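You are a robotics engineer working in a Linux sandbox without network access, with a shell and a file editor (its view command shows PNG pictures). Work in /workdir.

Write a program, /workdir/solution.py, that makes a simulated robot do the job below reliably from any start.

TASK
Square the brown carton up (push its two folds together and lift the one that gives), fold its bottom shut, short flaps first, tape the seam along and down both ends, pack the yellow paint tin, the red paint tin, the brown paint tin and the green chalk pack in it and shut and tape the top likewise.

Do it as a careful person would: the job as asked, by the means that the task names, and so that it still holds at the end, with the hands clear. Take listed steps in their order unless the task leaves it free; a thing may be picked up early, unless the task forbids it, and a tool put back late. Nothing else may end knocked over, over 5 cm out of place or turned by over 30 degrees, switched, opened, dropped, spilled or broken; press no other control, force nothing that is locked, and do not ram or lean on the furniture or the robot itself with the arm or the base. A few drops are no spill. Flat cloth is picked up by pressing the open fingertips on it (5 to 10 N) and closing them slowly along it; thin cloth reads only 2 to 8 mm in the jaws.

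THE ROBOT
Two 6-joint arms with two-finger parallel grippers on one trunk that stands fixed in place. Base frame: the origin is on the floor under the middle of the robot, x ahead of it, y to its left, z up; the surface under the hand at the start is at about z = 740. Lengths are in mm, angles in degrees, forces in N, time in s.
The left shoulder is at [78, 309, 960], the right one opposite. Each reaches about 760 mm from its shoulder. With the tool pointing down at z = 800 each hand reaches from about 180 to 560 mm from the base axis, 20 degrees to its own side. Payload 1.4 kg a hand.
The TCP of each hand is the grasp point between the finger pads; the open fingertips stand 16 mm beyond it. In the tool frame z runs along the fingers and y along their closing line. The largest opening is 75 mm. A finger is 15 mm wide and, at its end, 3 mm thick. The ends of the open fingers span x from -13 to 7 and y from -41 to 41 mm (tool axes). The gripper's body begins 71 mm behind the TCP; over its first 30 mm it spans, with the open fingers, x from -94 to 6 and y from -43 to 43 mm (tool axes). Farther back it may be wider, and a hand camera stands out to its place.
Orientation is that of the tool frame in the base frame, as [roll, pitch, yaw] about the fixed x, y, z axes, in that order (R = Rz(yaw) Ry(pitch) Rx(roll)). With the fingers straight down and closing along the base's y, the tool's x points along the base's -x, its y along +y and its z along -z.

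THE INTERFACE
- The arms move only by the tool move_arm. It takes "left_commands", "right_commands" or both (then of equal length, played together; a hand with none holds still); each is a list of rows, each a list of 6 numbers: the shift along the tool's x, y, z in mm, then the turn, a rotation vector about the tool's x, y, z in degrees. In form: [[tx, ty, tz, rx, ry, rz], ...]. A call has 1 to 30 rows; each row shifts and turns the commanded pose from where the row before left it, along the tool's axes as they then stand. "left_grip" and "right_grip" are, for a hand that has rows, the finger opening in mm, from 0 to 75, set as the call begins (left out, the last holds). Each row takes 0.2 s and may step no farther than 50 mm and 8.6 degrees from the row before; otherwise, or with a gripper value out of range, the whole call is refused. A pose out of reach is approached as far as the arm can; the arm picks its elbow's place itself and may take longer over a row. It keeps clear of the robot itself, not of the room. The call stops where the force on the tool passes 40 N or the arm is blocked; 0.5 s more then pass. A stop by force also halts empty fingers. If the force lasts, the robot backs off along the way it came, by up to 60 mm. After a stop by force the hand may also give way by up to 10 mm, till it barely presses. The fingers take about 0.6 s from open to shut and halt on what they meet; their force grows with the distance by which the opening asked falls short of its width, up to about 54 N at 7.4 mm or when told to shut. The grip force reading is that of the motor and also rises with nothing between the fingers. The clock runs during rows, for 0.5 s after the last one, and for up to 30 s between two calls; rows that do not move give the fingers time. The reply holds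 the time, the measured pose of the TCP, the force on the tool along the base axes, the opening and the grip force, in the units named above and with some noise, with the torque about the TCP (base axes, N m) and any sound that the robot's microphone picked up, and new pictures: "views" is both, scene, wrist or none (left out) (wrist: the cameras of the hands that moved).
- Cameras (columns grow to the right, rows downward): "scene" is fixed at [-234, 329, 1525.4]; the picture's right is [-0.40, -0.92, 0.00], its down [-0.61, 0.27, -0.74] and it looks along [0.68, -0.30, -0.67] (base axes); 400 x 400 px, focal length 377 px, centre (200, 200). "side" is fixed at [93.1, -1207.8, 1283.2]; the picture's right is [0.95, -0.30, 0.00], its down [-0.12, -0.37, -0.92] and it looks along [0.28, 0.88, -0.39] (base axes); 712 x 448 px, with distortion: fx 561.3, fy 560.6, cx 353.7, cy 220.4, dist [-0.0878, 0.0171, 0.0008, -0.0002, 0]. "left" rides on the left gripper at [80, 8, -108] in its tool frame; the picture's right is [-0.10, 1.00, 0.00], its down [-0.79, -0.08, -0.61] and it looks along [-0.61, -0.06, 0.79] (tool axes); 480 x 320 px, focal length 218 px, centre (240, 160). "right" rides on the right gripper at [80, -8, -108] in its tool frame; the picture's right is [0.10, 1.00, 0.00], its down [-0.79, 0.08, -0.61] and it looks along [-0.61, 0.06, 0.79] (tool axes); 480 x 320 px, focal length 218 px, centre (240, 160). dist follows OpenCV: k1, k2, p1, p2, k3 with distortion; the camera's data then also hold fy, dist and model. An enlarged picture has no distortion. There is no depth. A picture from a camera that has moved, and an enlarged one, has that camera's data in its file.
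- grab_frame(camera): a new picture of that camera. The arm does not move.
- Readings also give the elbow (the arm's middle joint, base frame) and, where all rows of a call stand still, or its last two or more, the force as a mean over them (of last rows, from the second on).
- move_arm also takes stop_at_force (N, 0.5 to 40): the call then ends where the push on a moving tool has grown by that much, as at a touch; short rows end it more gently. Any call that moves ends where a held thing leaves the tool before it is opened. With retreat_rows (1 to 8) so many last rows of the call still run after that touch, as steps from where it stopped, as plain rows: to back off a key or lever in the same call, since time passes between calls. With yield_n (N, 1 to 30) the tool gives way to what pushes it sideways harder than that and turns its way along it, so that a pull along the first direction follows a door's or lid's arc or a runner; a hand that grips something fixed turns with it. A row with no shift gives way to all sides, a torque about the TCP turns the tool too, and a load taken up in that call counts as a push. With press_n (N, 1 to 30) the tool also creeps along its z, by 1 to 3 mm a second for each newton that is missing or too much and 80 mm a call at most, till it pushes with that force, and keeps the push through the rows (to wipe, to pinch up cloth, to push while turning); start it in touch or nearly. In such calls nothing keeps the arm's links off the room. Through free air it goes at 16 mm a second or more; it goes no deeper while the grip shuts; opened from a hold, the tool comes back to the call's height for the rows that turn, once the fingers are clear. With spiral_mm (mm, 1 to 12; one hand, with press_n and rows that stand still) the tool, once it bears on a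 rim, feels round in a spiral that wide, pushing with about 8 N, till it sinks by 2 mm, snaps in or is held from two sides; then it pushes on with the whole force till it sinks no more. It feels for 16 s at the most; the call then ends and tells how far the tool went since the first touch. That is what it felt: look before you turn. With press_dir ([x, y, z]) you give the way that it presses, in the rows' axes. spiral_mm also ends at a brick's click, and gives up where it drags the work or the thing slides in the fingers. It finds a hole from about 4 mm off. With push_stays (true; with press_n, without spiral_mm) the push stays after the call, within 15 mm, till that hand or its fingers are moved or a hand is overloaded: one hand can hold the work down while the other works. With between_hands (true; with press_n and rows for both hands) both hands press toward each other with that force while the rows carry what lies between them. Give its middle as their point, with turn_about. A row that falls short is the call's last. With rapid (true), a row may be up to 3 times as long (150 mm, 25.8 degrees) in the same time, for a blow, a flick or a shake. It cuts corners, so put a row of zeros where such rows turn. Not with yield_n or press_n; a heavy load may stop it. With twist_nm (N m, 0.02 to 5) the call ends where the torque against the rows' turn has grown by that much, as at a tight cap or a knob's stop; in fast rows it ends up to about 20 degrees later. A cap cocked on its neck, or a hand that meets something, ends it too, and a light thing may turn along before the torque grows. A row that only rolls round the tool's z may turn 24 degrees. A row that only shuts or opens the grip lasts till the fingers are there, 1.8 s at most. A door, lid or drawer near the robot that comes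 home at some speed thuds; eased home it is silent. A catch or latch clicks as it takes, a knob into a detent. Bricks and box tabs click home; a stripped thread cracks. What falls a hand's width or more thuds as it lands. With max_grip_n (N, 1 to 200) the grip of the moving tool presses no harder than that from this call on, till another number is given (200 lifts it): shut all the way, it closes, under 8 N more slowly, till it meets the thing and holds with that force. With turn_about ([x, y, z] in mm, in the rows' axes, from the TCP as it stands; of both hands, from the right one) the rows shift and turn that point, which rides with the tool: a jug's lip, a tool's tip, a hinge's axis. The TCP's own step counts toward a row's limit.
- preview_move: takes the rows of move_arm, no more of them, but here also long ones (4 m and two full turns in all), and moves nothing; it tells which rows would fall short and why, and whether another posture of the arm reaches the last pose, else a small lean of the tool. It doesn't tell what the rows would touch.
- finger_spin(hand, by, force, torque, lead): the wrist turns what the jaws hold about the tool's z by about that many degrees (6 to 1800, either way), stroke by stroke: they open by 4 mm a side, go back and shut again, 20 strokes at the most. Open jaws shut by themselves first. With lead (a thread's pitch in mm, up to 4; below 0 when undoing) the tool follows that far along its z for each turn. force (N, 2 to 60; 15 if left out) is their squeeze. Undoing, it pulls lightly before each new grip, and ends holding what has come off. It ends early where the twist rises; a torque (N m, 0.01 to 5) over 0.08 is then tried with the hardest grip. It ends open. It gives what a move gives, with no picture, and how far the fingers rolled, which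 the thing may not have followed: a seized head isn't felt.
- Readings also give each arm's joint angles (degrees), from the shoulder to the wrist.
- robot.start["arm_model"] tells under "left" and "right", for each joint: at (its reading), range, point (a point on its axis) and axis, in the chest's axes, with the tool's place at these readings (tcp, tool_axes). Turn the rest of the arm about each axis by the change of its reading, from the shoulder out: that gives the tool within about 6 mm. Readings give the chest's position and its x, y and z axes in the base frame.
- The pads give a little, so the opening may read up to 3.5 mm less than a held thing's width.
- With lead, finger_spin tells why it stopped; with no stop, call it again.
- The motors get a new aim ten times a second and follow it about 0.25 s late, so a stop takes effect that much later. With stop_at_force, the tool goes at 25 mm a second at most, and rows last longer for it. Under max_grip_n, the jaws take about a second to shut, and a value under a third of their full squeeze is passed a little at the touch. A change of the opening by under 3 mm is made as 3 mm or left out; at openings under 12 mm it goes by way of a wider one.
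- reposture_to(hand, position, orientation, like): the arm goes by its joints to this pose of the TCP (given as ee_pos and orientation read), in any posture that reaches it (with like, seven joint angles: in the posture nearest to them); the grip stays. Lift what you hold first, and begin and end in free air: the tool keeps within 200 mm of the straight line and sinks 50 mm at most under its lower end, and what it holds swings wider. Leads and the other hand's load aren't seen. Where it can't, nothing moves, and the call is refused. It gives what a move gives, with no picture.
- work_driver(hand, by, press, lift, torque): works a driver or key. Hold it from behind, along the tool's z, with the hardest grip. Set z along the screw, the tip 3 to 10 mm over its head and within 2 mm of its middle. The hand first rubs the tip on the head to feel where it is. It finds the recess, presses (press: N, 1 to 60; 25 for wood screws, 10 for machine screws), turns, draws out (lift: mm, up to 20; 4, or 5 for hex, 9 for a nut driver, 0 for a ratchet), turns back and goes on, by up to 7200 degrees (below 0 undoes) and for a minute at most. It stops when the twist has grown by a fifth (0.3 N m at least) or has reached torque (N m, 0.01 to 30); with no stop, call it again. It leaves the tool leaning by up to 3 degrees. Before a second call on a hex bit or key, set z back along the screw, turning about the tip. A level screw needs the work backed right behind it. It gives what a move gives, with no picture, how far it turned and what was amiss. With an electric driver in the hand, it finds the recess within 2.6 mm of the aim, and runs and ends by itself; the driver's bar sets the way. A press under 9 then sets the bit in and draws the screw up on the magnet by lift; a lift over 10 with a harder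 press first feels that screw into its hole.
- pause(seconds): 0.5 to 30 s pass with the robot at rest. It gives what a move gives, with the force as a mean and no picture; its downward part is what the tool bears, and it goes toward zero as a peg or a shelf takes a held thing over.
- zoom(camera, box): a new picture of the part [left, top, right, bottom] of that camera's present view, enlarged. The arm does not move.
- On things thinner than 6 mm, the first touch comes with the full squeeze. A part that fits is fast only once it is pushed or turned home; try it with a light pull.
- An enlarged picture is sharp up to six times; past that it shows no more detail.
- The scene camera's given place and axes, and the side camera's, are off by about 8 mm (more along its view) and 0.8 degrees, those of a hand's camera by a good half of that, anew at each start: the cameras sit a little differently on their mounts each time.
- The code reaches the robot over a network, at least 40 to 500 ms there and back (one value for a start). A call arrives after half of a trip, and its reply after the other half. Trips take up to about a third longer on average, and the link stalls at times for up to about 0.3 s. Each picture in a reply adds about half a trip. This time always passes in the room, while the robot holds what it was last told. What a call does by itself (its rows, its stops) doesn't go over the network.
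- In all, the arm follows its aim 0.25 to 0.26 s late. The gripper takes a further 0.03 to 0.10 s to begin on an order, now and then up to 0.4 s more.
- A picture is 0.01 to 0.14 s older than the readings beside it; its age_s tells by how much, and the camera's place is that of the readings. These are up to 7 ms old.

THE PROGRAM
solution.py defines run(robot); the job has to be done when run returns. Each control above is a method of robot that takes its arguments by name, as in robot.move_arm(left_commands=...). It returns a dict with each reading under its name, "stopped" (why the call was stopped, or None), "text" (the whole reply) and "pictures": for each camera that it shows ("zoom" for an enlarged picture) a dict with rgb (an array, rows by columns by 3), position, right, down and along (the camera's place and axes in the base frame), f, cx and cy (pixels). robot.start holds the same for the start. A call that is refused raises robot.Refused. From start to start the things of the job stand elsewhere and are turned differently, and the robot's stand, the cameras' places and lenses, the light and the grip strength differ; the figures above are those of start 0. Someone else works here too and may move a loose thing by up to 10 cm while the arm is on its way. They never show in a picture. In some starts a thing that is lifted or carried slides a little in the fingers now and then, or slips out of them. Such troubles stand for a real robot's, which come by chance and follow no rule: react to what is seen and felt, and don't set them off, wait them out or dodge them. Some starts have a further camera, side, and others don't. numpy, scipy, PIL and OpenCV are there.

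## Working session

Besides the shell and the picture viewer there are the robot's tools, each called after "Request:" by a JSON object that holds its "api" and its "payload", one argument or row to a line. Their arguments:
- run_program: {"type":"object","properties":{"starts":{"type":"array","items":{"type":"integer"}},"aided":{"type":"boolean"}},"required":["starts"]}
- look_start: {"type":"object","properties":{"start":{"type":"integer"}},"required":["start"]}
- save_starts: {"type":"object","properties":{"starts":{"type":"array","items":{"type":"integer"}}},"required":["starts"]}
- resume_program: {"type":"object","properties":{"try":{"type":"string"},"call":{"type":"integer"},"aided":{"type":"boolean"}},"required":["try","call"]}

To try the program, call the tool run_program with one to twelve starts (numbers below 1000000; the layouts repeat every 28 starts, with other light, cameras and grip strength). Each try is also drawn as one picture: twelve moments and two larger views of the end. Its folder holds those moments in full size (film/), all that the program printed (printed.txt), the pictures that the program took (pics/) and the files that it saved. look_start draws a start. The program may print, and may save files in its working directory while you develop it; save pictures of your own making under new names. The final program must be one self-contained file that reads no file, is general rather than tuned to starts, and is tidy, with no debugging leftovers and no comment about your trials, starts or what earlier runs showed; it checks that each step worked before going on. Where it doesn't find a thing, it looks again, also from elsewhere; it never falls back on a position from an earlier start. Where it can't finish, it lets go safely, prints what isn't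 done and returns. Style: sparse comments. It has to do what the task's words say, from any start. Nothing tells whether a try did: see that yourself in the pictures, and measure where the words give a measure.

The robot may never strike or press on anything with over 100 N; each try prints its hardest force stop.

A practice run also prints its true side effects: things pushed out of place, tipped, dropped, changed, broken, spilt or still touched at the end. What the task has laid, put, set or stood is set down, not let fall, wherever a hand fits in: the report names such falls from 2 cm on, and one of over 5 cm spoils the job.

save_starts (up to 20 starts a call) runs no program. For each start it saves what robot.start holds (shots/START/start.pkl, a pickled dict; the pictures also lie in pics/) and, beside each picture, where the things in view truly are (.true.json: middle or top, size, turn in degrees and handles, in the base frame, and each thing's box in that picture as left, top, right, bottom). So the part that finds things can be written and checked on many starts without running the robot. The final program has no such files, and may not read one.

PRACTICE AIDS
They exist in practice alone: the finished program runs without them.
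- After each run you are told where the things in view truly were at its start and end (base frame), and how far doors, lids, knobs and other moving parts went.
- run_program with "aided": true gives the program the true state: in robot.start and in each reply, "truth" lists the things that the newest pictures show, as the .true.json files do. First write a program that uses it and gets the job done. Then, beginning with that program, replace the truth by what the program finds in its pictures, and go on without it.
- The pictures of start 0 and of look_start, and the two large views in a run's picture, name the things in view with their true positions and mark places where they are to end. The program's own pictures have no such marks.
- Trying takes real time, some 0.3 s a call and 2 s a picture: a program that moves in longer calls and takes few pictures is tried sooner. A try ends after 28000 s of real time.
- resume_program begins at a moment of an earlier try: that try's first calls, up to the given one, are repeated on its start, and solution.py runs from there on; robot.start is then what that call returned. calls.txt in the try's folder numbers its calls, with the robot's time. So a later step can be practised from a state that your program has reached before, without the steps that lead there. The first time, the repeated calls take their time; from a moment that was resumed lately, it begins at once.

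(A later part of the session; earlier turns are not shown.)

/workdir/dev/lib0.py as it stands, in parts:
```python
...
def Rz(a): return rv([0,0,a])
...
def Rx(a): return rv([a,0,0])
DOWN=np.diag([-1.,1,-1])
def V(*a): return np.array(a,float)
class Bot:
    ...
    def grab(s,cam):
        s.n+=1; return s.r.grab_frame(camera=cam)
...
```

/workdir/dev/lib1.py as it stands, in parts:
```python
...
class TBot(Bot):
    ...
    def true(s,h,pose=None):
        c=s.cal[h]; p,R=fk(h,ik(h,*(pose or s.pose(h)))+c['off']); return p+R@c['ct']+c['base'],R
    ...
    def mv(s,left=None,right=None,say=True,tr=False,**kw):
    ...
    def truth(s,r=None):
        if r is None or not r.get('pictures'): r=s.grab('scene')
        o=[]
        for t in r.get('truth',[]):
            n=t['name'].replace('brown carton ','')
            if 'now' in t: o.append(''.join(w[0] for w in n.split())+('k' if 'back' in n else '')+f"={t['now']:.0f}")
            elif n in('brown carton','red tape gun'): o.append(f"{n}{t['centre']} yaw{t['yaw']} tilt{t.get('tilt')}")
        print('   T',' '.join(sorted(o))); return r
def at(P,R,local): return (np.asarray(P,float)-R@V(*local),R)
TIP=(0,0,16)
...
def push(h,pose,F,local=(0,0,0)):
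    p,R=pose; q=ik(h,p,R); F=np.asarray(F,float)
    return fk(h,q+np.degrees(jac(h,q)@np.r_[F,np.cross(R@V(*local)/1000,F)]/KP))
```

```bash
cd /workdir; ls; ls dev tools runs; cat dev/lib0.py; cat dev/kin.py; cat dev/lib1.py; cat dev/e8.py
```

```text
dev
pics
runs
scratch
shots
solution.py
start0
tools
dev:
e1.py
e2.py
e3.py
e4.py
e5.py
e6.py
e7.py
e8.py
kin.py
lib0.py
lib1.py

runs:
003_start1
004_start1
005_start13
005_start2
005_start25
006_start22
007_start25
007_start6
008_start1
009_start6
010_start1
011_start6
012_start6

tools:
calfit.py
calfit2.py
mont.py
ut.py
v.sh
import numpy as np, time, pickle, os
from scipy.spatial.transform import Rotation as Rot
np.set_printoptions(precision=1, suppress=True, linewidth=200)
def rpy(a): return Rot.from_euler('xyz', a, degrees=True).as_matrix()
def rv(v): return Rot.from_rotvec(np.asarray(v,float), degrees=True).as_matrix()
def lg(R): return Rot.from_matrix(R).as_rotvec(degrees=True)
def Rz(a): return rv([0,0,a])
def Ry(a): return rv([0,a,0])
def Rx(a): return rv([a,0,0])
DOWN=np.diag([-1.,1,-1])
def V(*a): return np.array(a,float)
class Bot:
    def __init__(s,robot):
        s.r=robot; s.last=robot.start; s.n=0
        s.cmd={h:s.pose(h) for h in ('left','right')}
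    def pose(s,h): return np.array(s.last[h+'_ee_pos']), rpy(s.last[h+'_orientation'])
    def rows(s,h,way,step=40,turn=8):
        p,R=s.cmd[h]; out=[]
        for p1,R1 in way:
            p1=np.array(p1,float)
            w=lg(R.T@R1); n=max(1,int(np.ceil(max(np.linalg.norm(p1-p)/step,np.linalg.norm(w)/turn))))
            d=(p1-p)/n
            for i in range(n):
                out.append([*map(float,R.T@d),*map(float,w/n)]); R=R@rv(w/n); p=p+d
        s.cmd[h]=(p,R)
        return out
    def go(s,left=None,right=None,lg_=None,rg=None,step=40,turn=8,say=True,**kw):
        rows={h:s.rows(h,w,step,turn) for h,w in (('left',left),('right',right)) if w}
        n=max(map(len,rows.values()))
        for h in rows: rows[h]+=[[0]*6]*(n-len(rows[h]))
        for i in range(0,n,30):
            a={h+'_commands':r[i:i+30] for h,r in rows.items()}
            if lg_ is not None: a['left_grip']=lg_
            if rg is not None: a['right_grip']=rg
            k=dict(kw)
            if i+30<n: k.pop('views',None)
            s.last=s.r.move_arm(**a,**k); s.n+=1
            if s.last['stopped']: print('STOP',s.last['stopped']); break
        if say:
            for h in rows: s.show(h)
        return s.last
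    def show(s,h):
        p,R=s.pose(h); c,C=s.cmd[h]
        print(s.n,h,'t',s.last['time_s'],'p',p,'err',p-c,'rot',lg(R@C.T),'F',s.last[h+'_contact_force'],'w',s.last[h+'_gripper_width'],'q',s.last[h+'_joint angles'])
    def zoom(s,cam,box):
        s.n+=1; return s.r.zoom(camera=cam,box=[int(b) for b in box])
    def grab(s,cam):
        s.n+=1; return s.r.grab_frame(camera=cam)
def project(pic,P):
    d=np.asarray(P,float)-pic['position']
    z=d@pic['along']
    x,y=d@pic['right']/z,d@pic['down']/z
    if 'dist' in pic:
        k1,k2,p1,p2,k3=pic['dist']; r2=x*x+y*y; k=1+k1*r2+k2*r2*r2+k3*r2**3
        x,y=x*k+2*p1*x*y+p2*(r2+2*x*x), y*k+p1*(r2+2*y*y)+2*p2*x*y
    return np.stack([pic['cx']+pic['f']*x,pic['cy']+pic.get('fy',pic['f'])*y],-1)
def zoom_at(b,cam,pic,P,half):
    u=project(pic,P); z=(np.asarray(P)-pic['position'])@pic['along']; H,W=pic['rgb'].shape[:2]
    hy=half*pic['f']/z; hx=hy*W/H
    return b.zoom(cam,[max(0,u[0]-hx),max(0,u[1]-hy),min(W,u[0]+hx),min(H,u[1]+hy)])
LIM=np.array([[-148,173],[-88,118],[36,175],[-88,88],[2,178],[-118,118]],float)
SGN={'left':1,'right':-1}
def fk(h,q,links=False):
    s=SGN[h]
    R=Rz(-s*q[0]); p=V(60,300*s,960)+R@V(20,0,0); L=[p]
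    R=R@Ry(q[1]); p=p+R@V(0,0,264); L.append(p)
    R=R@Ry(q[2]); p=p+R@V(-60,0,245); L.append(p)
    R=R@Ry(q[3]); p=p+R@V(0,0,74); L.append(p)
    R=R@Rx(-s*(q[4]-90))@Rz(-s*q[5]); p=p+R@V(44,0,166.3)
    return (p,R,L) if links else (p,R)
def ik(h,p,R):
    s=SGN[h]
    W=np.asarray(p,float)-R@V(44,0,166.3)-V(60,300*s,960)
    a=np.degrees(np.arctan2(W[1],W[0])); M=Rz(-a)@R; z=M[:,2]
    yaw=-np.degrees(np.arcsin(np.clip(z[1],-1,1))); pit=np.degrees(np.arctan2(z[0],z[2]))
    if pit<-60: pit+=360
    N=Rx(-yaw)@Ry(-pit)@M; roll=np.degrees(np.arctan2(N[1,0],N[0,0]))
    x=np.hypot(W[0],W[1])-20-74*np.sin(np.radians(pit)); y=W[2]-74*np.cos(np.radians(pit))
    l1,l2=264,np.hypot(60,245); d=np.hypot(x,y)
    c=(d*d-l1*l1-l2*l2)/(2*l1*l2); e=np.arccos(np.clip(c,-1,1))
    sh=np.degrees(np.arctan2(x,y)-np.arctan2(l2*np.sin(e),l1+l2*np.cos(e)))
    el=np.degrees(e)+13.76-max(0,c-1)*200
    return V(-s*a,sh,el,pit-sh-el,90-s*yaw,-s*roll)
def margin(h,p,R):
    q=ik(h,p,R); return float(np.minimum(q-LIM[:,0],LIM[:,1]-q).min())
CAL6={'right':dict(off=V(-0.34,0.21,0.34,1.38,-0.88,1.85),ct=V(2.5,-1,0),base=V(12.29,-2.78,-2.29)),
      'left':dict(off=V(-0.4,-0.81,1.12,-1.98,0.08,-2.24),ct=V(6,1,-1),base=V(-5.69,1.11,0.51))}
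class TBot(Bot):
    def __init__(s,robot,cal=CAL6,state=None):
        super().__init__(robot); s.cal=cal; s.log=[]; s.tgt={h:s.true(h) for h in SGN}
        if state:
            st=pickle.load(open(state[0],'rb'))[state[1]]; s.cmd=st['cmd']; s.tgt=st['tgt']; s.n=state[1]
        s.states={}
    def true(s,h,pose=None):
        c=s.cal[h]; p,R=fk(h,ik(h,*(pose or s.pose(h)))+c['off']); return p+R@c['ct']+c['base'],R
    def read(s,h,p,R):
        c=s.cal[h]; q=ik(h,np.asarray(p,float)-c['base']-R@c['ct'],R)-c['off']
        if np.minimum(q-LIM[:,0],LIM[:,1]-q).min()<0: print('LIMIT',h,p,q)
        return fk(h,q)
    def mv(s,left=None,right=None,say=True,tr=False,**kw):
        W={}
        for h,w in (('left',left),('right',right)):
            if w: W[h]=[s.read(h,*x) for x in w]; s.tgt[h]=w[-1]
        r=s.go(**W,say=False,**kw)
        if r['stopped']:
            for h in W: s.cmd[h]=s.pose(h)
        s.log.append(({k:v for k,v in r.items() if k not in('pictures','text')},dict(s.cmd)))
        s.states[s.n]=dict(cmd=dict(s.cmd),tgt=dict(s.tgt)); pickle.dump(s.states,open('states.pkl','wb')); pickle.dump(s.log,open('log.pkl','wb'))
        if say:
            for h in W:
                p,R=s.true(h); print(s.n,h[0],'p',p,'err',p-s.tgt[h][0],'rot',lg(R@s.tgt[h][1].T),'F',r[h+'_contact_force'],'w',r[h+'_gripper_width'],*[l for l in r['text'].split('\n') if 'sound' in l or 'heard' in l])
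        if tr: s.truth(r)
        return r
    def truth(s,r=None):
        if r is None or not r.get('pictures'): r=s.grab('scene')
        o=[]
        for t in r.get('truth',[]):
            n=t['name'].replace('brown carton ','')
            if 'now' in t: o.append(''.join(w[0] for w in n.split())+('k' if 'back' in n else '')+f"={t['now']:.0f}")
            elif n in('brown carton','red tape gun'): o.append(f"{n}{t['centre']} yaw{t['yaw']} tilt{t.get('tilt')}")
        print('   T',' '.join(sorted(o))); return r
def at(P,R,local): return (np.asarray(P,float)-R@V(*local),R)
TIP=(0,0,16)
KP=V(80,80,80,10.5,10.5,10)
def jac(h,q):
    p,R=fk(h,q); J=[]
    for e in np.eye(6):
        p2,R2=fk(h,q+0.01*e); J.append(np.r_[(p2-p)/np.radians(.01)/1000,lg(R2@R.T)/.01])
    return np.array(J)
def push(h,pose,F,local=(0,0,0)):
    p,R=pose; q=ik(h,p,R); F=np.asarray(F,float)
    return fk(h,q+np.degrees(jac(h,q)@np.r_[F,np.cross(R@V(*local)/1000,F)]/KP))
def run(robot):
    b=TBot(robot)
    first=True; C=V(420,-60,740); U=Rz(-90)
    for aL,aR,F in ((38,0,12),(38,0,20),(25,0,12),(25,0,20),(12,0,20),(25,-12,20),(25,12,20),(50,0,20)):
        print('== lean',aL,aR,F)
        w=lambda u,v,z: C+U@V(u,v,z)
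        RL=Rx(-aL)@DOWN; RR=Rx(aR)@Rz(-90)@DOWN
        L=lambda u,z,F: push('left',at(w(u,0,z),RL,(0,-3,16)),U@V(F,0,-2),TIP)
        Rr=lambda u,z,F: push('right',at(w(u,0,z),RR,(6,0,16)),U@V(-F,0,-F*z/340),TIP)
        if first: b.mv(left=[L(-125,100,0)],right=[Rr(265,100,0)],lg_=0,rg=60,say=False); first=False
        b.mv(left=[L(-112,10,0),L(-112,-1,0)],right=[Rr(255,10,0),Rr(255,-1,0)],say=False)
        b.mv(left=[L(-104,-1,0),L(-101,-1,5),L(-101,-1,F)],right=[Rr(247,-1,0),Rr(243,0,5),Rr(243,0,F)],say=False,step=15,turn=3)
        r=b.mv(right=[Rr(243,22,F)]*2,views='scene',tr=True,step=10,turn=2)
        b.mv(right=[Rr(243,0,F)],say=False,step=10)
        r=b.mv(left=[L(-101,-1,5),L(-112,5,0)],right=[Rr(243,0,5),Rr(255,5,0)],say=False,step=15,turn=3,views='scene',tr=True)
        for t in r['truth']:
            if t['name']=='brown carton': C=V(*t['centre'][:2],740); U=Rz(t['yaw'])
```

```bash
cd /workdir; cat tools/ut.py; cat tools/v.sh; cat tools/mont.py; cat tools/calfit2.py; cat shots/6/pics/*scene*.true.json | head -150
```

```text
import sys,json,glob,cv2
sys.path.insert(0,'/workdir/tools')
exec(open('/workdir/dev/lib0.py').read()); exec(open('/workdir/dev/kin.py').read())
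from PIL import Image, ImageDraw
from mont import mont
def loadpic(f):
    f=f[:-4] if f.endswith('.png') else f
    d=json.load(open(f+'.json')); d={k:(np.array(v) if isinstance(v,list) else v) for k,v in d.items()}
    d['rgb']=np.array(Image.open(f+'.png').convert('RGB')); return d
def ray(pic,u):
    u=np.asarray(u,float); x=(u[...,0]-pic['cx'])/pic['f']; y=(u[...,1]-pic['cy'])/pic.get('fy',pic['f'])
    if 'dist' in pic:
        o=cv2.undistortPoints(np.stack([x,y],-1).reshape(-1,1,2),np.eye(3),np.array(pic['dist'],float)).reshape(x.shape+(2,)); x,y=o[...,0],o[...,1]
    return pic['along']+x[...,None]*pic['right']+y[...,None]*pic['down']
def onplane(pic,u,z):
    d=ray(pic,u); return pic['position']+d*((z-pic['position'][2])/d[...,2])[...,None]
def rectify(pic,o,ex,ey,rx,ry,res=0.5,grid=20):
    xs=np.arange(rx[0],rx[1],res); ys=np.arange(ry[1],ry[0],-res); X,Y=np.meshgrid(xs,ys)
    P=np.asarray(o,float)+X[...,None]*np.asarray(ex,float)+Y[...,None]*np.asarray(ey,float); u=project(pic,P).astype(np.float32)
    im=Image.fromarray(cv2.remap(pic['rgb'],u[...,0],u[...,1],cv2.INTER_CUBIC))
    if grid:
        d=ImageDraw.Draw(im,'RGBA')
        for x in np.arange(np.ceil(rx[0]/grid)*grid,rx[1],grid): d.line([((x-rx[0])/res,0),((x-rx[0])/res,im.height)],fill=(0,0,255,70)); d.text(((x-rx[0])/res+1,14),str(int(x)),fill=(0,0,255))
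        for y in np.arange(np.ceil(ry[0]/grid)*grid,ry[1],grid): d.line([(0,(ry[1]-y)/res),(im.width,(ry[1]-y)/res)],fill=(0,0,255,70)); d.text((1,(ry[1]-y)/res),str(int(y)),fill=(0,0,255))
    return im
from scipy.optimize import least_squares
from scipy.ndimage import map_coordinates
def brown(rgb):
    f=cv2.GaussianBlur(rgb.astype(np.float32),(0,0),0.7)
    return (f[...,0]-f[...,2])/(f.sum(-1)+30), f.mean(-1)
def moved(pic,x,about):
    Q=rv(x[3:]); d=dict(pic); d['position']=about+Q@(pic['position']-about)+x[:3]
    for k in ('right','down','along'): d[k]=Q@pic[k]
    return d
def flat_edges():
    segs=[]
    for s in (1,-1):
        segs+=[((-97,s*121.5,742),(38,s*121.5,742),(0,s,0)),((43,s*121.5,751),(237,s*121.5,751),(0,s,0)),((-97,s*52,744),(-97,s*118,744),(-1,0,0)),((237,s*52,751),(237,s*118,751),(1,0,0))]
    segs+=[((-100,-48,744),(-100,48,744),(-1,0,0)),((240,-48,751),(240,48,751),(1,0,0))]
    P=[];N=[]
    for a,b,n in segs:
        a,b=V(*a),V(*b); k=int(np.linalg.norm(b-a)/5)
        for t in np.linspace(0.05,0.95,k): P.append(a+t*(b-a)); N.append(n)
    return np.array(P),np.array(N,float)
def fit_cam(pic,c,yaw,about):
    P,N=flat_edges(); P=P@Rz(yaw).T+V(c[0],c[1],0); N=N@Rz(yaw).T
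    B,L=brown(pic['rgb']); x=np.zeros(6); H,W=B.shape
    for rng in (25,20,12,8,5,3,3):
        cam=moved(pic,x,about); u=project(cam,P); n=project(cam,P+N)-u
        T=np.cross(N,[0,0,1]); t=project(cam,P+T)-u; t/=np.linalg.norm(t,axis=1)[:,None]; n=n-t*(n*t).sum(1)[:,None]; n/=np.linalg.norm(n,axis=1)[:,None]
        s=np.arange(-rng,rng+.01,.25); U=u[:,None]+s[None,:,None]*n[:,None]
        g=lambda I,o: map_coordinates(I,[(U+o*n[:,None])[...,1]-.5,(U+o*n[:,None])[...,0]-.5],order=1,cval=np.nan)
        sc=np.nan_to_num((g(B,-1)-g(B,1))*(g(L,3)>80)*(g(L,-3)>80)*(g(B,-3)>0.12),nan=-1)
        k=sc.argmax(1); ok=(sc.max(1)>0.05)&((P-cam['position'])@cam['along']>30)
        tg=U[np.arange(len(k)),k]
        f=lambda x:np.r_[((project(moved(pic,x,about),P[ok])-tg[ok])*n[ok]).sum(1),x[:3]/15,x[3:]/5]
        r=least_squares(f,x,loss='cauchy',f_scale=max(.5,rng/6)); x=r.x
    sd=np.sqrt(np.diag(np.linalg.inv(r.jac.T@r.jac)))
    return x,ok.sum(),np.median(np.abs(r.fun[:-6])),sd
#!/bin/bash
# v.sh cols scale pattern... : montage from the newest run (or $D)
cd /workdir; rm -f scratch/a.png; D=${D:-$(ls -dt runs/*/|head -1)}; c=$1; s=$2; shift 2; F=(); for p in "$@"; do F+=($(eval ls $D/pics/$p.png)); done
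python3 tools/mont.py scratch/a.png $c $s "${F[@]}"
import sys
from PIL import Image, ImageDraw
def mont(files, out, cols=4, scale=1.0, labels=None):
    ims=[Image.open(f).convert('RGB') if isinstance(f,str) else f for f in files]
    ims=[i.resize((int(i.width*scale),int(i.height*scale)),Image.LANCZOS) for i in ims]
    w=max(i.width for i in ims);h=max(i.height for i in ims)
    rows=(len(ims)+cols-1)//cols
    M=Image.new('RGB',(w*cols,h*rows))
    for k,i in enumerate(ims):
        M.paste(i,((k%cols)*w,(k//cols)*h))
        l=labels[k] if labels else (files[k].split('/')[-1] if isinstance(files[k],str) else str(k))
        d=ImageDraw.Draw(M); d.rectangle([(k%cols)*w,(k//cols)*h,(k%cols)*w+7*len(l),(k//cols)*h+12],fill=(0,0,0)); d.text(((k%cols)*w+2,(k//cols)*h),l,fill=(255,255,0))
    M.save(out)
if __name__=='__main__':
    out=sys.argv[1];cols=int(sys.argv[2]);sc=float(sys.argv[3])
    mont(sys.argv[4:],out,cols,sc)
exec(open('/workdir/tools/calfit.py').read().split("if __name__")[0])
import os
sets=[]
for run,c,yaw in (('007_start6',(420,-60),-90),('007_start25',(446,-42),-90)):
    log=pickle.load(open(f'runs/{run}/log.pkl','rb'))
    for h in ('right','left'):
        D=[]
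        for hh,r in log:
            if hh!=h: continue
            pic=r['pictures'][h]; p=V(*r[h+'_ee_pos']); x,n,e,sd=fit_cam(pic,c,yaw,p)
            if n<90 or e>0.5: continue
            q=ik(h,p,rpy(r[h+'_orientation']))
            D.append((pic,q,p,meas(pic,moved(pic,x,p),c,yaw,2),x,grav(h,q),sd,np.array(r[h+'_contact_force'])))
        sets.append((run,h,c,D))
        print(run,h,[d[0]['f'] for d in D][:3], [ (rpy(r[h+'_orientation']).T@(r['pictures'][h]['position']-r[h+'_ee_pos'])).round(1) for hh,r in log if hh==h][:3])
names=dict(off=(6,3),ct=(3,20),cr=(3,.7),k=(6,.5),b=(6,.5),base=(3,20),brot=(3,3),f=(1,.03),bias=(1,1),size=(2,.01))
for use in (['off','ct','cr','bias','size'],['off','ct','cr','bias','size','f'],['off','ct','cr','bias','size','base'],['off','ct','cr','bias','size','base','k'],['off','ct','cr','bias','size','base','k','b','brot','f']):
  print(use)
  for run,h,c,D in sets:
    def un(z):
        o={k:np.zeros(n) for k,(n,s) in names.items()}; i=0
        for k in use: n,s=names[k]; o[k]=z[i:i+n]*s; i+=n
        return o
    def f(z):
        o=un(z); out=[]
        for pic,q,p,m,x,g,sd,F in D:
            dq=o['off']+o['k']*g+o['b']*np.tanh(g/.1)
            p0,R0=fk(h,q); p1,R1=fk(h,q+dq); p1=p1+R1@o['ct']+o['base']; R1=R1@rv(o['cr'])
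            B=rv(o['brot']); O=V(60,300*SGN[h],900); p1=O+B@(p1-O); R1=B@R1
            cam=moved(pic,np.r_[p1-p0,lg(R1@R0.T)],p); cam['f']=cam['f']*(1+o['f'][0])
            C=V(c[0],c[1]-70,745); P=C+(m[0]-C)*V(1+o['size'][0],1+o['size'][1],1)
            out.append(((project(cam,P)-m[1])*m[2]).sum(1)+o['bias'])
        return np.concatenate(out+[z])
    r=least_squares(f,np.zeros(sum(names[k][0] for k in use)),loss='soft_l1',f_scale=.5); o=un(r.x)
    with np.printoptions(precision=2): print(' ',run[4:],h,np.median(abs(r.fun)).round(3),*[f'{k}{o[k]*(100 if k in ("f","size") else 1)}' for k in use])
{"time_s": 0.0, "things": [{"name": "brown carton", "centre": [420.0, -60.0, 742.0], "size": [200.0, 101.0, 4.0], "yaw": -90.0, "tilt": 0, "foot_top_z": [740.0, 743.0]}, {"name": "yellow paint tin", "centre": [457.0, 199.0, 759.0], "size": [50.0, 50.0, 38.0], "yaw": 2.0, "tilt": 0, "foot_top_z": [740.0, 778.0], "box": [159, 158, 177, 180]}, {"name": "brown carton inside", "top": [375.0, -60.0, 813.0], "size": [188.0, 128.0], "yaw": -90.0}, {"name": "red paint tin", "centre": [604.0, 130.0, 759.0], "size": [50.0, 50.0, 38.0], "yaw": -175.0, "tilt": 0, "foot_top_z": [740.0, 778.0], "box": [217, 163, 235, 185]}, {"name": "brown paint tin", "centre": [474.0, 302.0, 759.0], "size": [50.0, 50.0, 38.0], "yaw": -159.0, "tilt": 0, "foot_top_z": [740.0, 778.0], "box": [156, 134, 173, 155]}, {"name": "green chalk pack", "centre": [342.0, 296.0, 753.0], "size": [75.0, 45.0, 26.0], "yaw": -70.0, "tilt": 0, "foot_top_z": [740.0, 766.0]}, {"name": "brown carton left bottom flap", "centre": [338.0, -30.0, 748.0], "handles": [[310.0, -52.0, 749.0]], "moves": "turns", "axis": [0.0, -1.0, 0.03], "pivot": [373.0, -30.0, 748.0], "now": 0.0, "shut_open": [90.0, 0.0], "box": [125, 223, 166, 274]},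 {"name": "brown carton front bottom flap", "centre": [334.0, -60.0, 742.0], "handles": [[306.0, -28.0, 742.0]], "moves": "turns", "axis": [0.0, 1.0, 0.0], "pivot": [369.0, -60.0, 742.0], "now": 0.0, "shut_open": [90.0, 0.0], "box": [124, 230, 165, 276]}, {"name": "brown carton left wall", "centre": [420.0, -30.0, 748.0], "moves": "turns", "axis": [-1.0, 0.0, 0.0], "pivot": [420.0, -100.0, 749.0], "now": 2.0, "shut_open": [90.0, 0.0], "box": [152, 213, 205, 266]}, {"name": "brown carton back bottom flap", "centre": [334.0, -200.0, 751.0], "handles": [[306.0, -232.0, 751.0]], "moves": "turns", "axis": [0.0, -1.0, 0.0], "pivot": [369.0, -200.0, 751.0], "now": 0.0, "shut_open": [90.0, 0.0], "box": [135, 268, 189, 358]}, {"name": "brown carton right bottom flap", "centre": [338.0, -230.0, 744.0], "handles": [[310.0, -208.0, 743.0]], "moves": "turns", "axis": [0.0, 1.0, -0.03], "pivot": [373.0, -230.0, 744.0], "now": -0.0, "shut_open": [90.0, 0.0]}, {"name": "brown carton back wall", "centre": [420.0, -200.0, 751.0], "moves": "turns", "axis": [-1.0, 0.0, 0.0], "pivot": [420.0, -300.0, 749.0], "now": 178.0, "shut_open": [90.0, 0.0], "box": [164, 255, 237, 349]}, {"name": "brown carton left top flap", "centre": [502.0, -30.0, 748.0], "handles": [[530.0, -30.0, 748.0]], "moves": "turns", "axis": [0.0, 1.0, -0.03], "pivot": [467.0, -30.0, 748.0], "now": 0.0, "shut_open": [90.0, 0.0], "box": [189, 207, 232, 255]}, {"name": "brown carton front top flap", "centre": [506.0, -60.0, 742.0], "handles": [[534.0, -60.0, 742.0]], "moves": "turns", "axis": [0.0, -1.0, 0.0], "pivot": [471.0, -60.0, 742.0], "now": 0.0, "shut_open": [90.0, 0.0], "box": [206, 208, 233, 256]}, {"name": "brown carton right wall", "centre": [420.0, -230.0, 744.0], "moves": "turns", "axis": [-1.0, 0.0, 0.0], "pivot":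 [420.0, -160.0, 743.0], "now": 2.0, "shut_open": [90.0, 0.0], "box": [192, 335, 235, 349]}, {"name": "brown carton back top flap", "centre": [506.0, -200.0, 751.0], "handles": [[534.0, -200.0, 751.0]], "moves": "turns", "axis": [0.0, 1.0, 0.0], "pivot": [471.0, -200.0, 751.0], "now": 0.0, "shut_open": [90.0, 0.0], "box": [207, 248, 268, 332]}]}
```

View /workdir/start0/pics/000_scene.png

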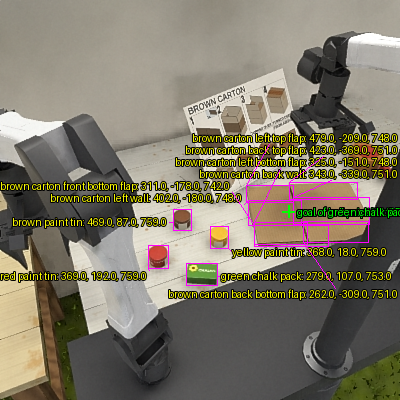

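```bash
cd /workdir; ls runs/012_start6; ls runs/012_start6/pics | head -50; cat runs/012_start6/printed.txt | head -70; python3 - <<'E'
import json,glob
for s in range(28):
    th={}
    for f in glob.glob(f'shots/{s}/pics/*.true.json'):
        for t in json.load(open(f))['things']: th[t['name']]=t
    c=th.get('brown carton',{}); g=th.get('red tape gun',{})
    print(s,c.get('centre'),c.get('yaw'),'gun',g.get('centre'),g.get('yaw'),[ (k[:3],[int(x) for x in v['centre'][:2]]) for k,v in th.items() if 'tin' in k or 'chalk' in k])
E
```

```text
calls.txt
film
film.png
log.pkl
pics
printed.txt
solution.py
states.pkl
000_left.json
000_left.png
000_right.json
000_right.png
000_scene.json
000_scene.png
000_side.json
000_side.png
005_scene.json
005_scene.png
007_scene.json
007_scene.png
010_scene.json
010_scene.png
012_scene.json
012_scene.png
015_scene.json
015_scene.png
017_scene.json
017_scene.png
020_scene.json
020_scene.png
022_scene.json
022_scene.png
025_scene.json
025_scene.png
027_scene.json
027_scene.png
030_scene.json
030_scene.png
032_scene.json
032_scene.png
035_scene.json
035_scene.png
037_scene.json
037_scene.png
040_scene.json
040_scene.png
042_scene.json
042_scene.png
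== lean 38 0 12
4 r p [ 418.  -300.   772.4] err [ 10.1 -44.3 -13.9] rot [-10.   -1.5  -2.6] F [2.2, -11.2, -2.7] w 59.9
   T bbfk=0 brown carton[419.0, -59.0, 746.0] yaw-90.0 tilt2 btfk=0 bwk=178 ftf=0 lbf=0 ltf=0 lw=2 rbf=-0 rtf=0 rw=2
   T brown carton[419.0, -60.0, 742.0] yaw-90.0 tilt0 btfk=0 bwk=178 ftf=0 lbf=0 ltf=0 lw=2 rbf=0 red tape gun[454.0, -456.0, 769.0] yaw10.0 tilt0 rtf=0 rw=2
== lean 38 0 20
9 r p [ 419.1 -299.6  772.4] err [ 21.9 -76.8 -23.4] rot [-17.1  -3.7  -4.3] F [2.8, -18.8, -0.8] w 59.9
   T bbfk=0 brown carton[417.0, -61.0, 745.0] yaw-91.0 tilt2 btfk=0 bwk=178 ftf=0 lbf=0 ltf=0 lw=2 rbf=0 rtf=0 rw=2
   T brown carton[418.0, -61.0, 742.0] yaw-91.0 tilt0 btfk=0 bwk=178 ftf=0 lbf=0 ltf=0 lw=2 rbf=0 red tape gun[454.0, -456.0, 769.0] yaw10.0 tilt0 rtf=0 rw=2
== lean 25 0 12
14 r p [ 412.  -301.9  772.9] err [  8.9 -44.6 -13.7] rot [-9.8 -1.3 -3.1] F [1.6, -10.9, -1.4] w 59.9
   T bbfk=0 brown carton[416.0, -61.0, 746.0] yaw-91.0 tilt2 btfk=0 bwk=178 ftf=0 lbf=0 ltf=0 lw=2 rbf=0 rtf=0 rw=2
   T bbfk=0 brown carton[417.0, -62.0, 742.0] yaw-90.0 tilt0 bwk=178 fbf=0 ftf=0 lbf=0 ltf=0 lw=2 rbf=0 rtf=0 rw=2
== lean 25 0 20
19 r p [ 414.6 -300.4  772.5] err [ 19.8 -75.4 -23.2] rot [-17.2  -3.2  -4.2] F [1.8, -18.3, -0.8] w 59.9
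   T bbfk=0 brown carton[417.0, -63.0, 742.0] yaw-91.0 tilt0 btfk=0 bwk=173 ftf=0 lbf=0 ltf=0 lw=7 rbf=0 rtf=0 rw=7
   T bbfk=0 brown carton[417.0, -63.0, 742.0] yaw-90.0 tilt0 bwk=178 ftf=0 lbf=0 ltf=0 lw=2 rbf=0 red tape gun[454.0, -456.0, 769.0] yaw10.0 tilt0 rtf=0 rw=2
== lean 12 0 20
24 r p [ 413.5 -299.8  770.5] err [ 18.9 -73.9 -25.1] rot [-16.8  -2.7  -3.7] F [0.1, -17.1, -1.9] w 59.9
   T bbfk=0 brown carton[417.0, -62.0, 742.0] yaw-90.0 tilt0 btfk=0 bwk=174 ftf=0 lbf=0 ltf=0 lw=6 rbf=0 rtf=0 rw=6
   T brown carton[417.0, -62.0, 742.0] yaw-90.0 tilt0 bwk=178 fbf=0 ftf=0 lbf=0 ltf=0 lw=2 rbf=0 red tape gun[454.0, -456.0, 769.0] yaw10.0 tilt0 rtf=0 rw=2
== lean 25 -12 20
29 r p [ 419.1 -297.8  772.4] err [ 15.2 -81.  -16.3] rot [-18.   -2.3  -4.6] F [-4.2, -18.1, -0.6] w 59.9
   T bbfk=0 brown carton[416.0, -63.0, 745.0] yaw-90.0 tilt2 btfk=0 bwk=178 ftf=0 lbf=0 ltf=0 lw=2 rbf=0 rtf=0 rw=2
   T bbfk=0 brown carton[417.0, -63.0, 742.0] yaw-90.0 tilt0 btfk=0 bwk=178 ftf=0 lbf=0 ltf=0 lw=2 rbf=0 rtf=0 rw=2
== lean 25 12 20
34 r p [ 390.6 -240.3  793.7] err [-0.  -4.4 -6.4] rot [-1.   0.1  0.5] F [4.2, -1.2, -3.5] w 59.9
   T bbfk=0 brown carton[415.0, -115.0, 742.0] yaw-93.0 tilt0 btfk=0 bwk=178 fbf=0 lbf=0 ltf=0 lw=2 rbf=0 rtf=0 rw=2
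   T bbfk=0 brown carton[423.0, -155.0, 745.0] yaw-93.0 tilt2 btfk=0 bwk=178 fbf=0 lbf=0 lw=2 rbf=0 red tape gun[460.0, -475.0, 769.0] yaw10.0 tilt0 rtf=0 rw=2
== lean 50 0 20
STOP stopped in row 5 (left hand): the force on the tool passed its limit at 40 N (the readings are from after the stop); the commanded pose is now the measured one
STOP stopped in row 4 (left hand): the force on the tool passed its limit at 40 N (the readings are from after the stop); the commanded pose is now the measured one
39 r p [ 383.9 -311.5  787.2] err [ 0.7 -3.6 -5.9] rot [-0.8 -0.1  0.1] F [2.8, -1.4, -1.7] w 59.9
   T bbfk=0 brown carton[314.0, -227.0, 742.0] yaw-58.0 tilt0 btfk=0 bwk=178 fbf=0 ftf=0 ltf=0 lw=2 rbf=0 rtf=0 rw=2
   T bbfk=0 brown carton[312.0, -288.0, 745.0] yaw-53.0 tilt2 btfk=0 bwk=178 fbf=0 ftf=0 lw=2 rbf=0 red tape gun[478.0, -519.0, 769.0] yaw8.0 tilt0 rtf=0 rw=2
0 None None gun None None [('yel', [368, 18]), ('red', [369, 192]), ('bro', [469, 87]), ('gre', [279, 107])]
1 [385.0, -263.0, 742.0] -16.0 gun [479.0, -561.0, 769.0] -12.0 [('yel', [330, 47]), ('red', [389, -61]), ('bro', [468, 123]), ('gre', [378, 167])]
2 [351.0, -74.0, 742.0] -88.0 gun None None [('yel', [592, 59]), ('red', [454, 216]), ('bro', [361, 132]), ('gre', [470, 106])]
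3 [495.0, -48.0, 742.0] -97.0 gun None None [('yel', [517, 207]), ('red', [504, 114]), ('bro', [593, 173]), ('gre', [582, 327])]
4 None None gun None None [('yel', [412, -17]), ('red', [554, 7]), ('bro', [445, 180]), ('gre', [361, 83])]
5 [522.0, 48.0, 742.0] -91.0 gun None None [('yel', [366, 205]), ('red', [386, 310]), ('bro', [290, 126]), ('gre', [600, 218])]
6 [420.0, -60.0, 742.0] -90.0 gun None None [('yel', [457, 199]), ('red', [604, 130]), ('bro', [474, 302]), ('gre', [342, 296])]
7 [297.0, -180.0, 742.0] -63.0 gun None None [('yel', [468, -109]), ('red', [393, 74]), ('bro', [487, -19]), ('gre', [314, 137])]
8 [432.0, -101.0, 742.0] -107.0 gun None None [('yel', [497, 205]), ('red', [591, 226]), ('bro', [416, 64]), ('gre', [330, 215])]
9 None None gun None None [('yel', [633, 81]), ('red', [493, 170]), ('bro', [473, 68]), ('gre', [317, 46])]
10 None None gun None None [('yel', [596, 237]), ('red', [499, 28]), ('bro', [413, 65]), ('gre', [389, 174])]
11 [361.0, -160.0, 742.0] -95.0 gun None None [('yel', [477, 31]), ('red', [423, 111]), ('bro', [326, 27]), ('gre', [522, 198])]
12 [392.0, -131.0, 742.0] -75.0 gun None None [('yel', [470, 42]), ('red', [591, 39]), ('bro', [303, 66]), ('gre', [304, 265])]
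13 [403.0, -201.0, 742.0] -97.0 gun None None [('yel', [542, 79]), ('red', [265, 135]), ('bro', [444, 207]), ('gre', [273, -32])]
14 [445.0, -75.0, 742.0] -68.0 gun None None [('yel', [555, 319]), ('red', [398, 211]), ('bro', [506, 186]), ('gre', [656, 103])]
15 [522.0, -98.0, 742.0] -106.0 gun None None [('yel', [654, 166]), ('red', [504, 137]), ('bro', [751, 244]), ('gre', [408, 116])]
16 [509.0, -181.0, 742.0] -76.0 gun None None [('yel', [616, 27]), ('red', [412, -1]), ('bro', [636, 148]), ('gre', [424, 99])]
17 [299.0, -123.0, 742.0] -78.0 gun None None [('yel', [255, 219]), ('red', [466, 113]), ('bro', [476, 261]), ('gre', [320, 54])]
18 [344.0, -132.0, 742.0] -95.0 gun None None [('yel', [515, 28]), ('red', [524, 180]), ('bro', [359, 157]), ('gre', [254, 94])]
19 [499.0, -46.0, 742.0] -88.0 gun None None [('yel', [579, 183]), ('red', [663, 174]), ('bro', [476, 119]), ('gre', [417, 236])]
20 [429.0, -110.0, 742.0] 10.0 gun None None [('yel', [593, 124]), ('red', [365, 180]), ('bro', [584, 248]), ('gre', [308, 79])]
21 [471.0, -133.0, 742.0] -54.0 gun [579.0, -447.0, 769.0] 5.0 [('yel', [691, 28]), ('red', [446, 88]), ('bro', [544, 158]), ('gre', [543, 246])]
22 [431.0, -86.0, 742.0] -89.0 gun None None [('yel', [446, 144]), ('red', [575, 233]), ('bro', [301, 122]), ('gre', [640, 99])]
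23 [453.0, -166.0, 742.0] -38.0 gun None None [('yel', [502, 21]), ('red', [367, 17]), ('bro', [456, 95]), ('gre', [573, 146])]
24 [410.0, -172.0, 742.0] -63.0 gun None None [('yel', [373, 165]), ('red', [485, 96]), ('bro', [391, 65]), ('gre', [667, 80])]
25 [446.0, -42.0, 742.0] -90.0 gun None None [('yel', [543, 288]), ('red', [284, 329]), ('bro', [351, 206]), ('gre', [421, 353])]
26 [402.0, -84.0, 742.0] -96.0 gun None None [('yel', [597, 287]), ('red', [446, 190]), ('bro', [513, 114]), ('gre', [359, 308])]
27 None None gun None None [('yel', [460, 284]), ('red', [390, -5]), ('bro', [444, 182]), ('gre', [536, 22]), ('fol', [534, 836])]
```

```bash
cd /workdir; cat > dev/e9.py <<'E'
def run(robot):
    b=TBot(robot)
    C=V(420,-60,740); U=Rz(-90); aL=22
    w=lambda u,v,z: C+U@V(u,v,z)
    RL=Rx(-aL)@DOWN; RR=Rz(-90)@DOWN
    L=lambda u,z,F: push('left',at(w(u,0,z),RL,(0,-3,16)),U@V(F,0,-2),TIP)
    def Rr(u,z,F,Fz=None): return push('right',at(w(u,0,z),RR,(6,0,16)),U@V(-F,0,-F*z/(u+100) if Fz is None else Fz),TIP)
    b.mv(left=[L(-125,100,0)],right=[Rr(265,100,0)],lg_=0,rg=60,say=False)
    b.mv(left=[L(-112,10,0),L(-112,-1,0)],right=[Rr(255,10,0),Rr(255,-1,0)],say=False)
    F=20
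    b.mv(left=[L(-104,-1,0),L(-101,-1,5),L(-101,-1,F)],right=[Rr(247,-1,0),Rr(243,0,5),Rr(243,0,F)],say=False,step=15,turn=3)
    def rep(r):
        for h,loc in (('left',(0,-3,16)),('right',(6,0,16))):
            p,R=b.true(h); print('    ',h,'tip',U.T@(p+R@V(*loc)-C),'F',U.T@V(*r[h+'_contact_force']))
    for th,F in ((8,20),(12,20),(16,19),(20,17),(25,14),(30,12),(40,9),(50,7),(60,6),(70,5),(80,5),(90,5),(100,5)):
        t=np.radians(th); u=103+140*np.cos(t); z=140*np.sin(t)-5
        print('== th',th,'F',F,'u,z',round(u),round(z))
        r=b.mv(left=[L(-101,-1,F)]*2,right=[Rr(u,z,F)]*2,views='scene',tr=True,step=8,turn=1.5,say=False); rep(r)
        if th in (30,60,100): b.grab('side')
    r=b.mv(left=[L(-101,-1,0),L(-115,5,0)],right=[Rr(u+30,z,0),Rr(u+90,z,0)],views='scene',tr=True,step=10,turn=2,say=False); rep(r)
    b.r.pause(seconds=10); b.n+=1; b.truth(); b.grab('side')
E
cat > tools/b.sh <<'E'
#!/bin/bash
cd /workdir; cat dev/lib0.py dev/kin.py dev/lib1.py "$@" > solution.py
E
chmod +x tools/b.sh; tools/b.sh dev/e9.py
```

```text
(no output)
```

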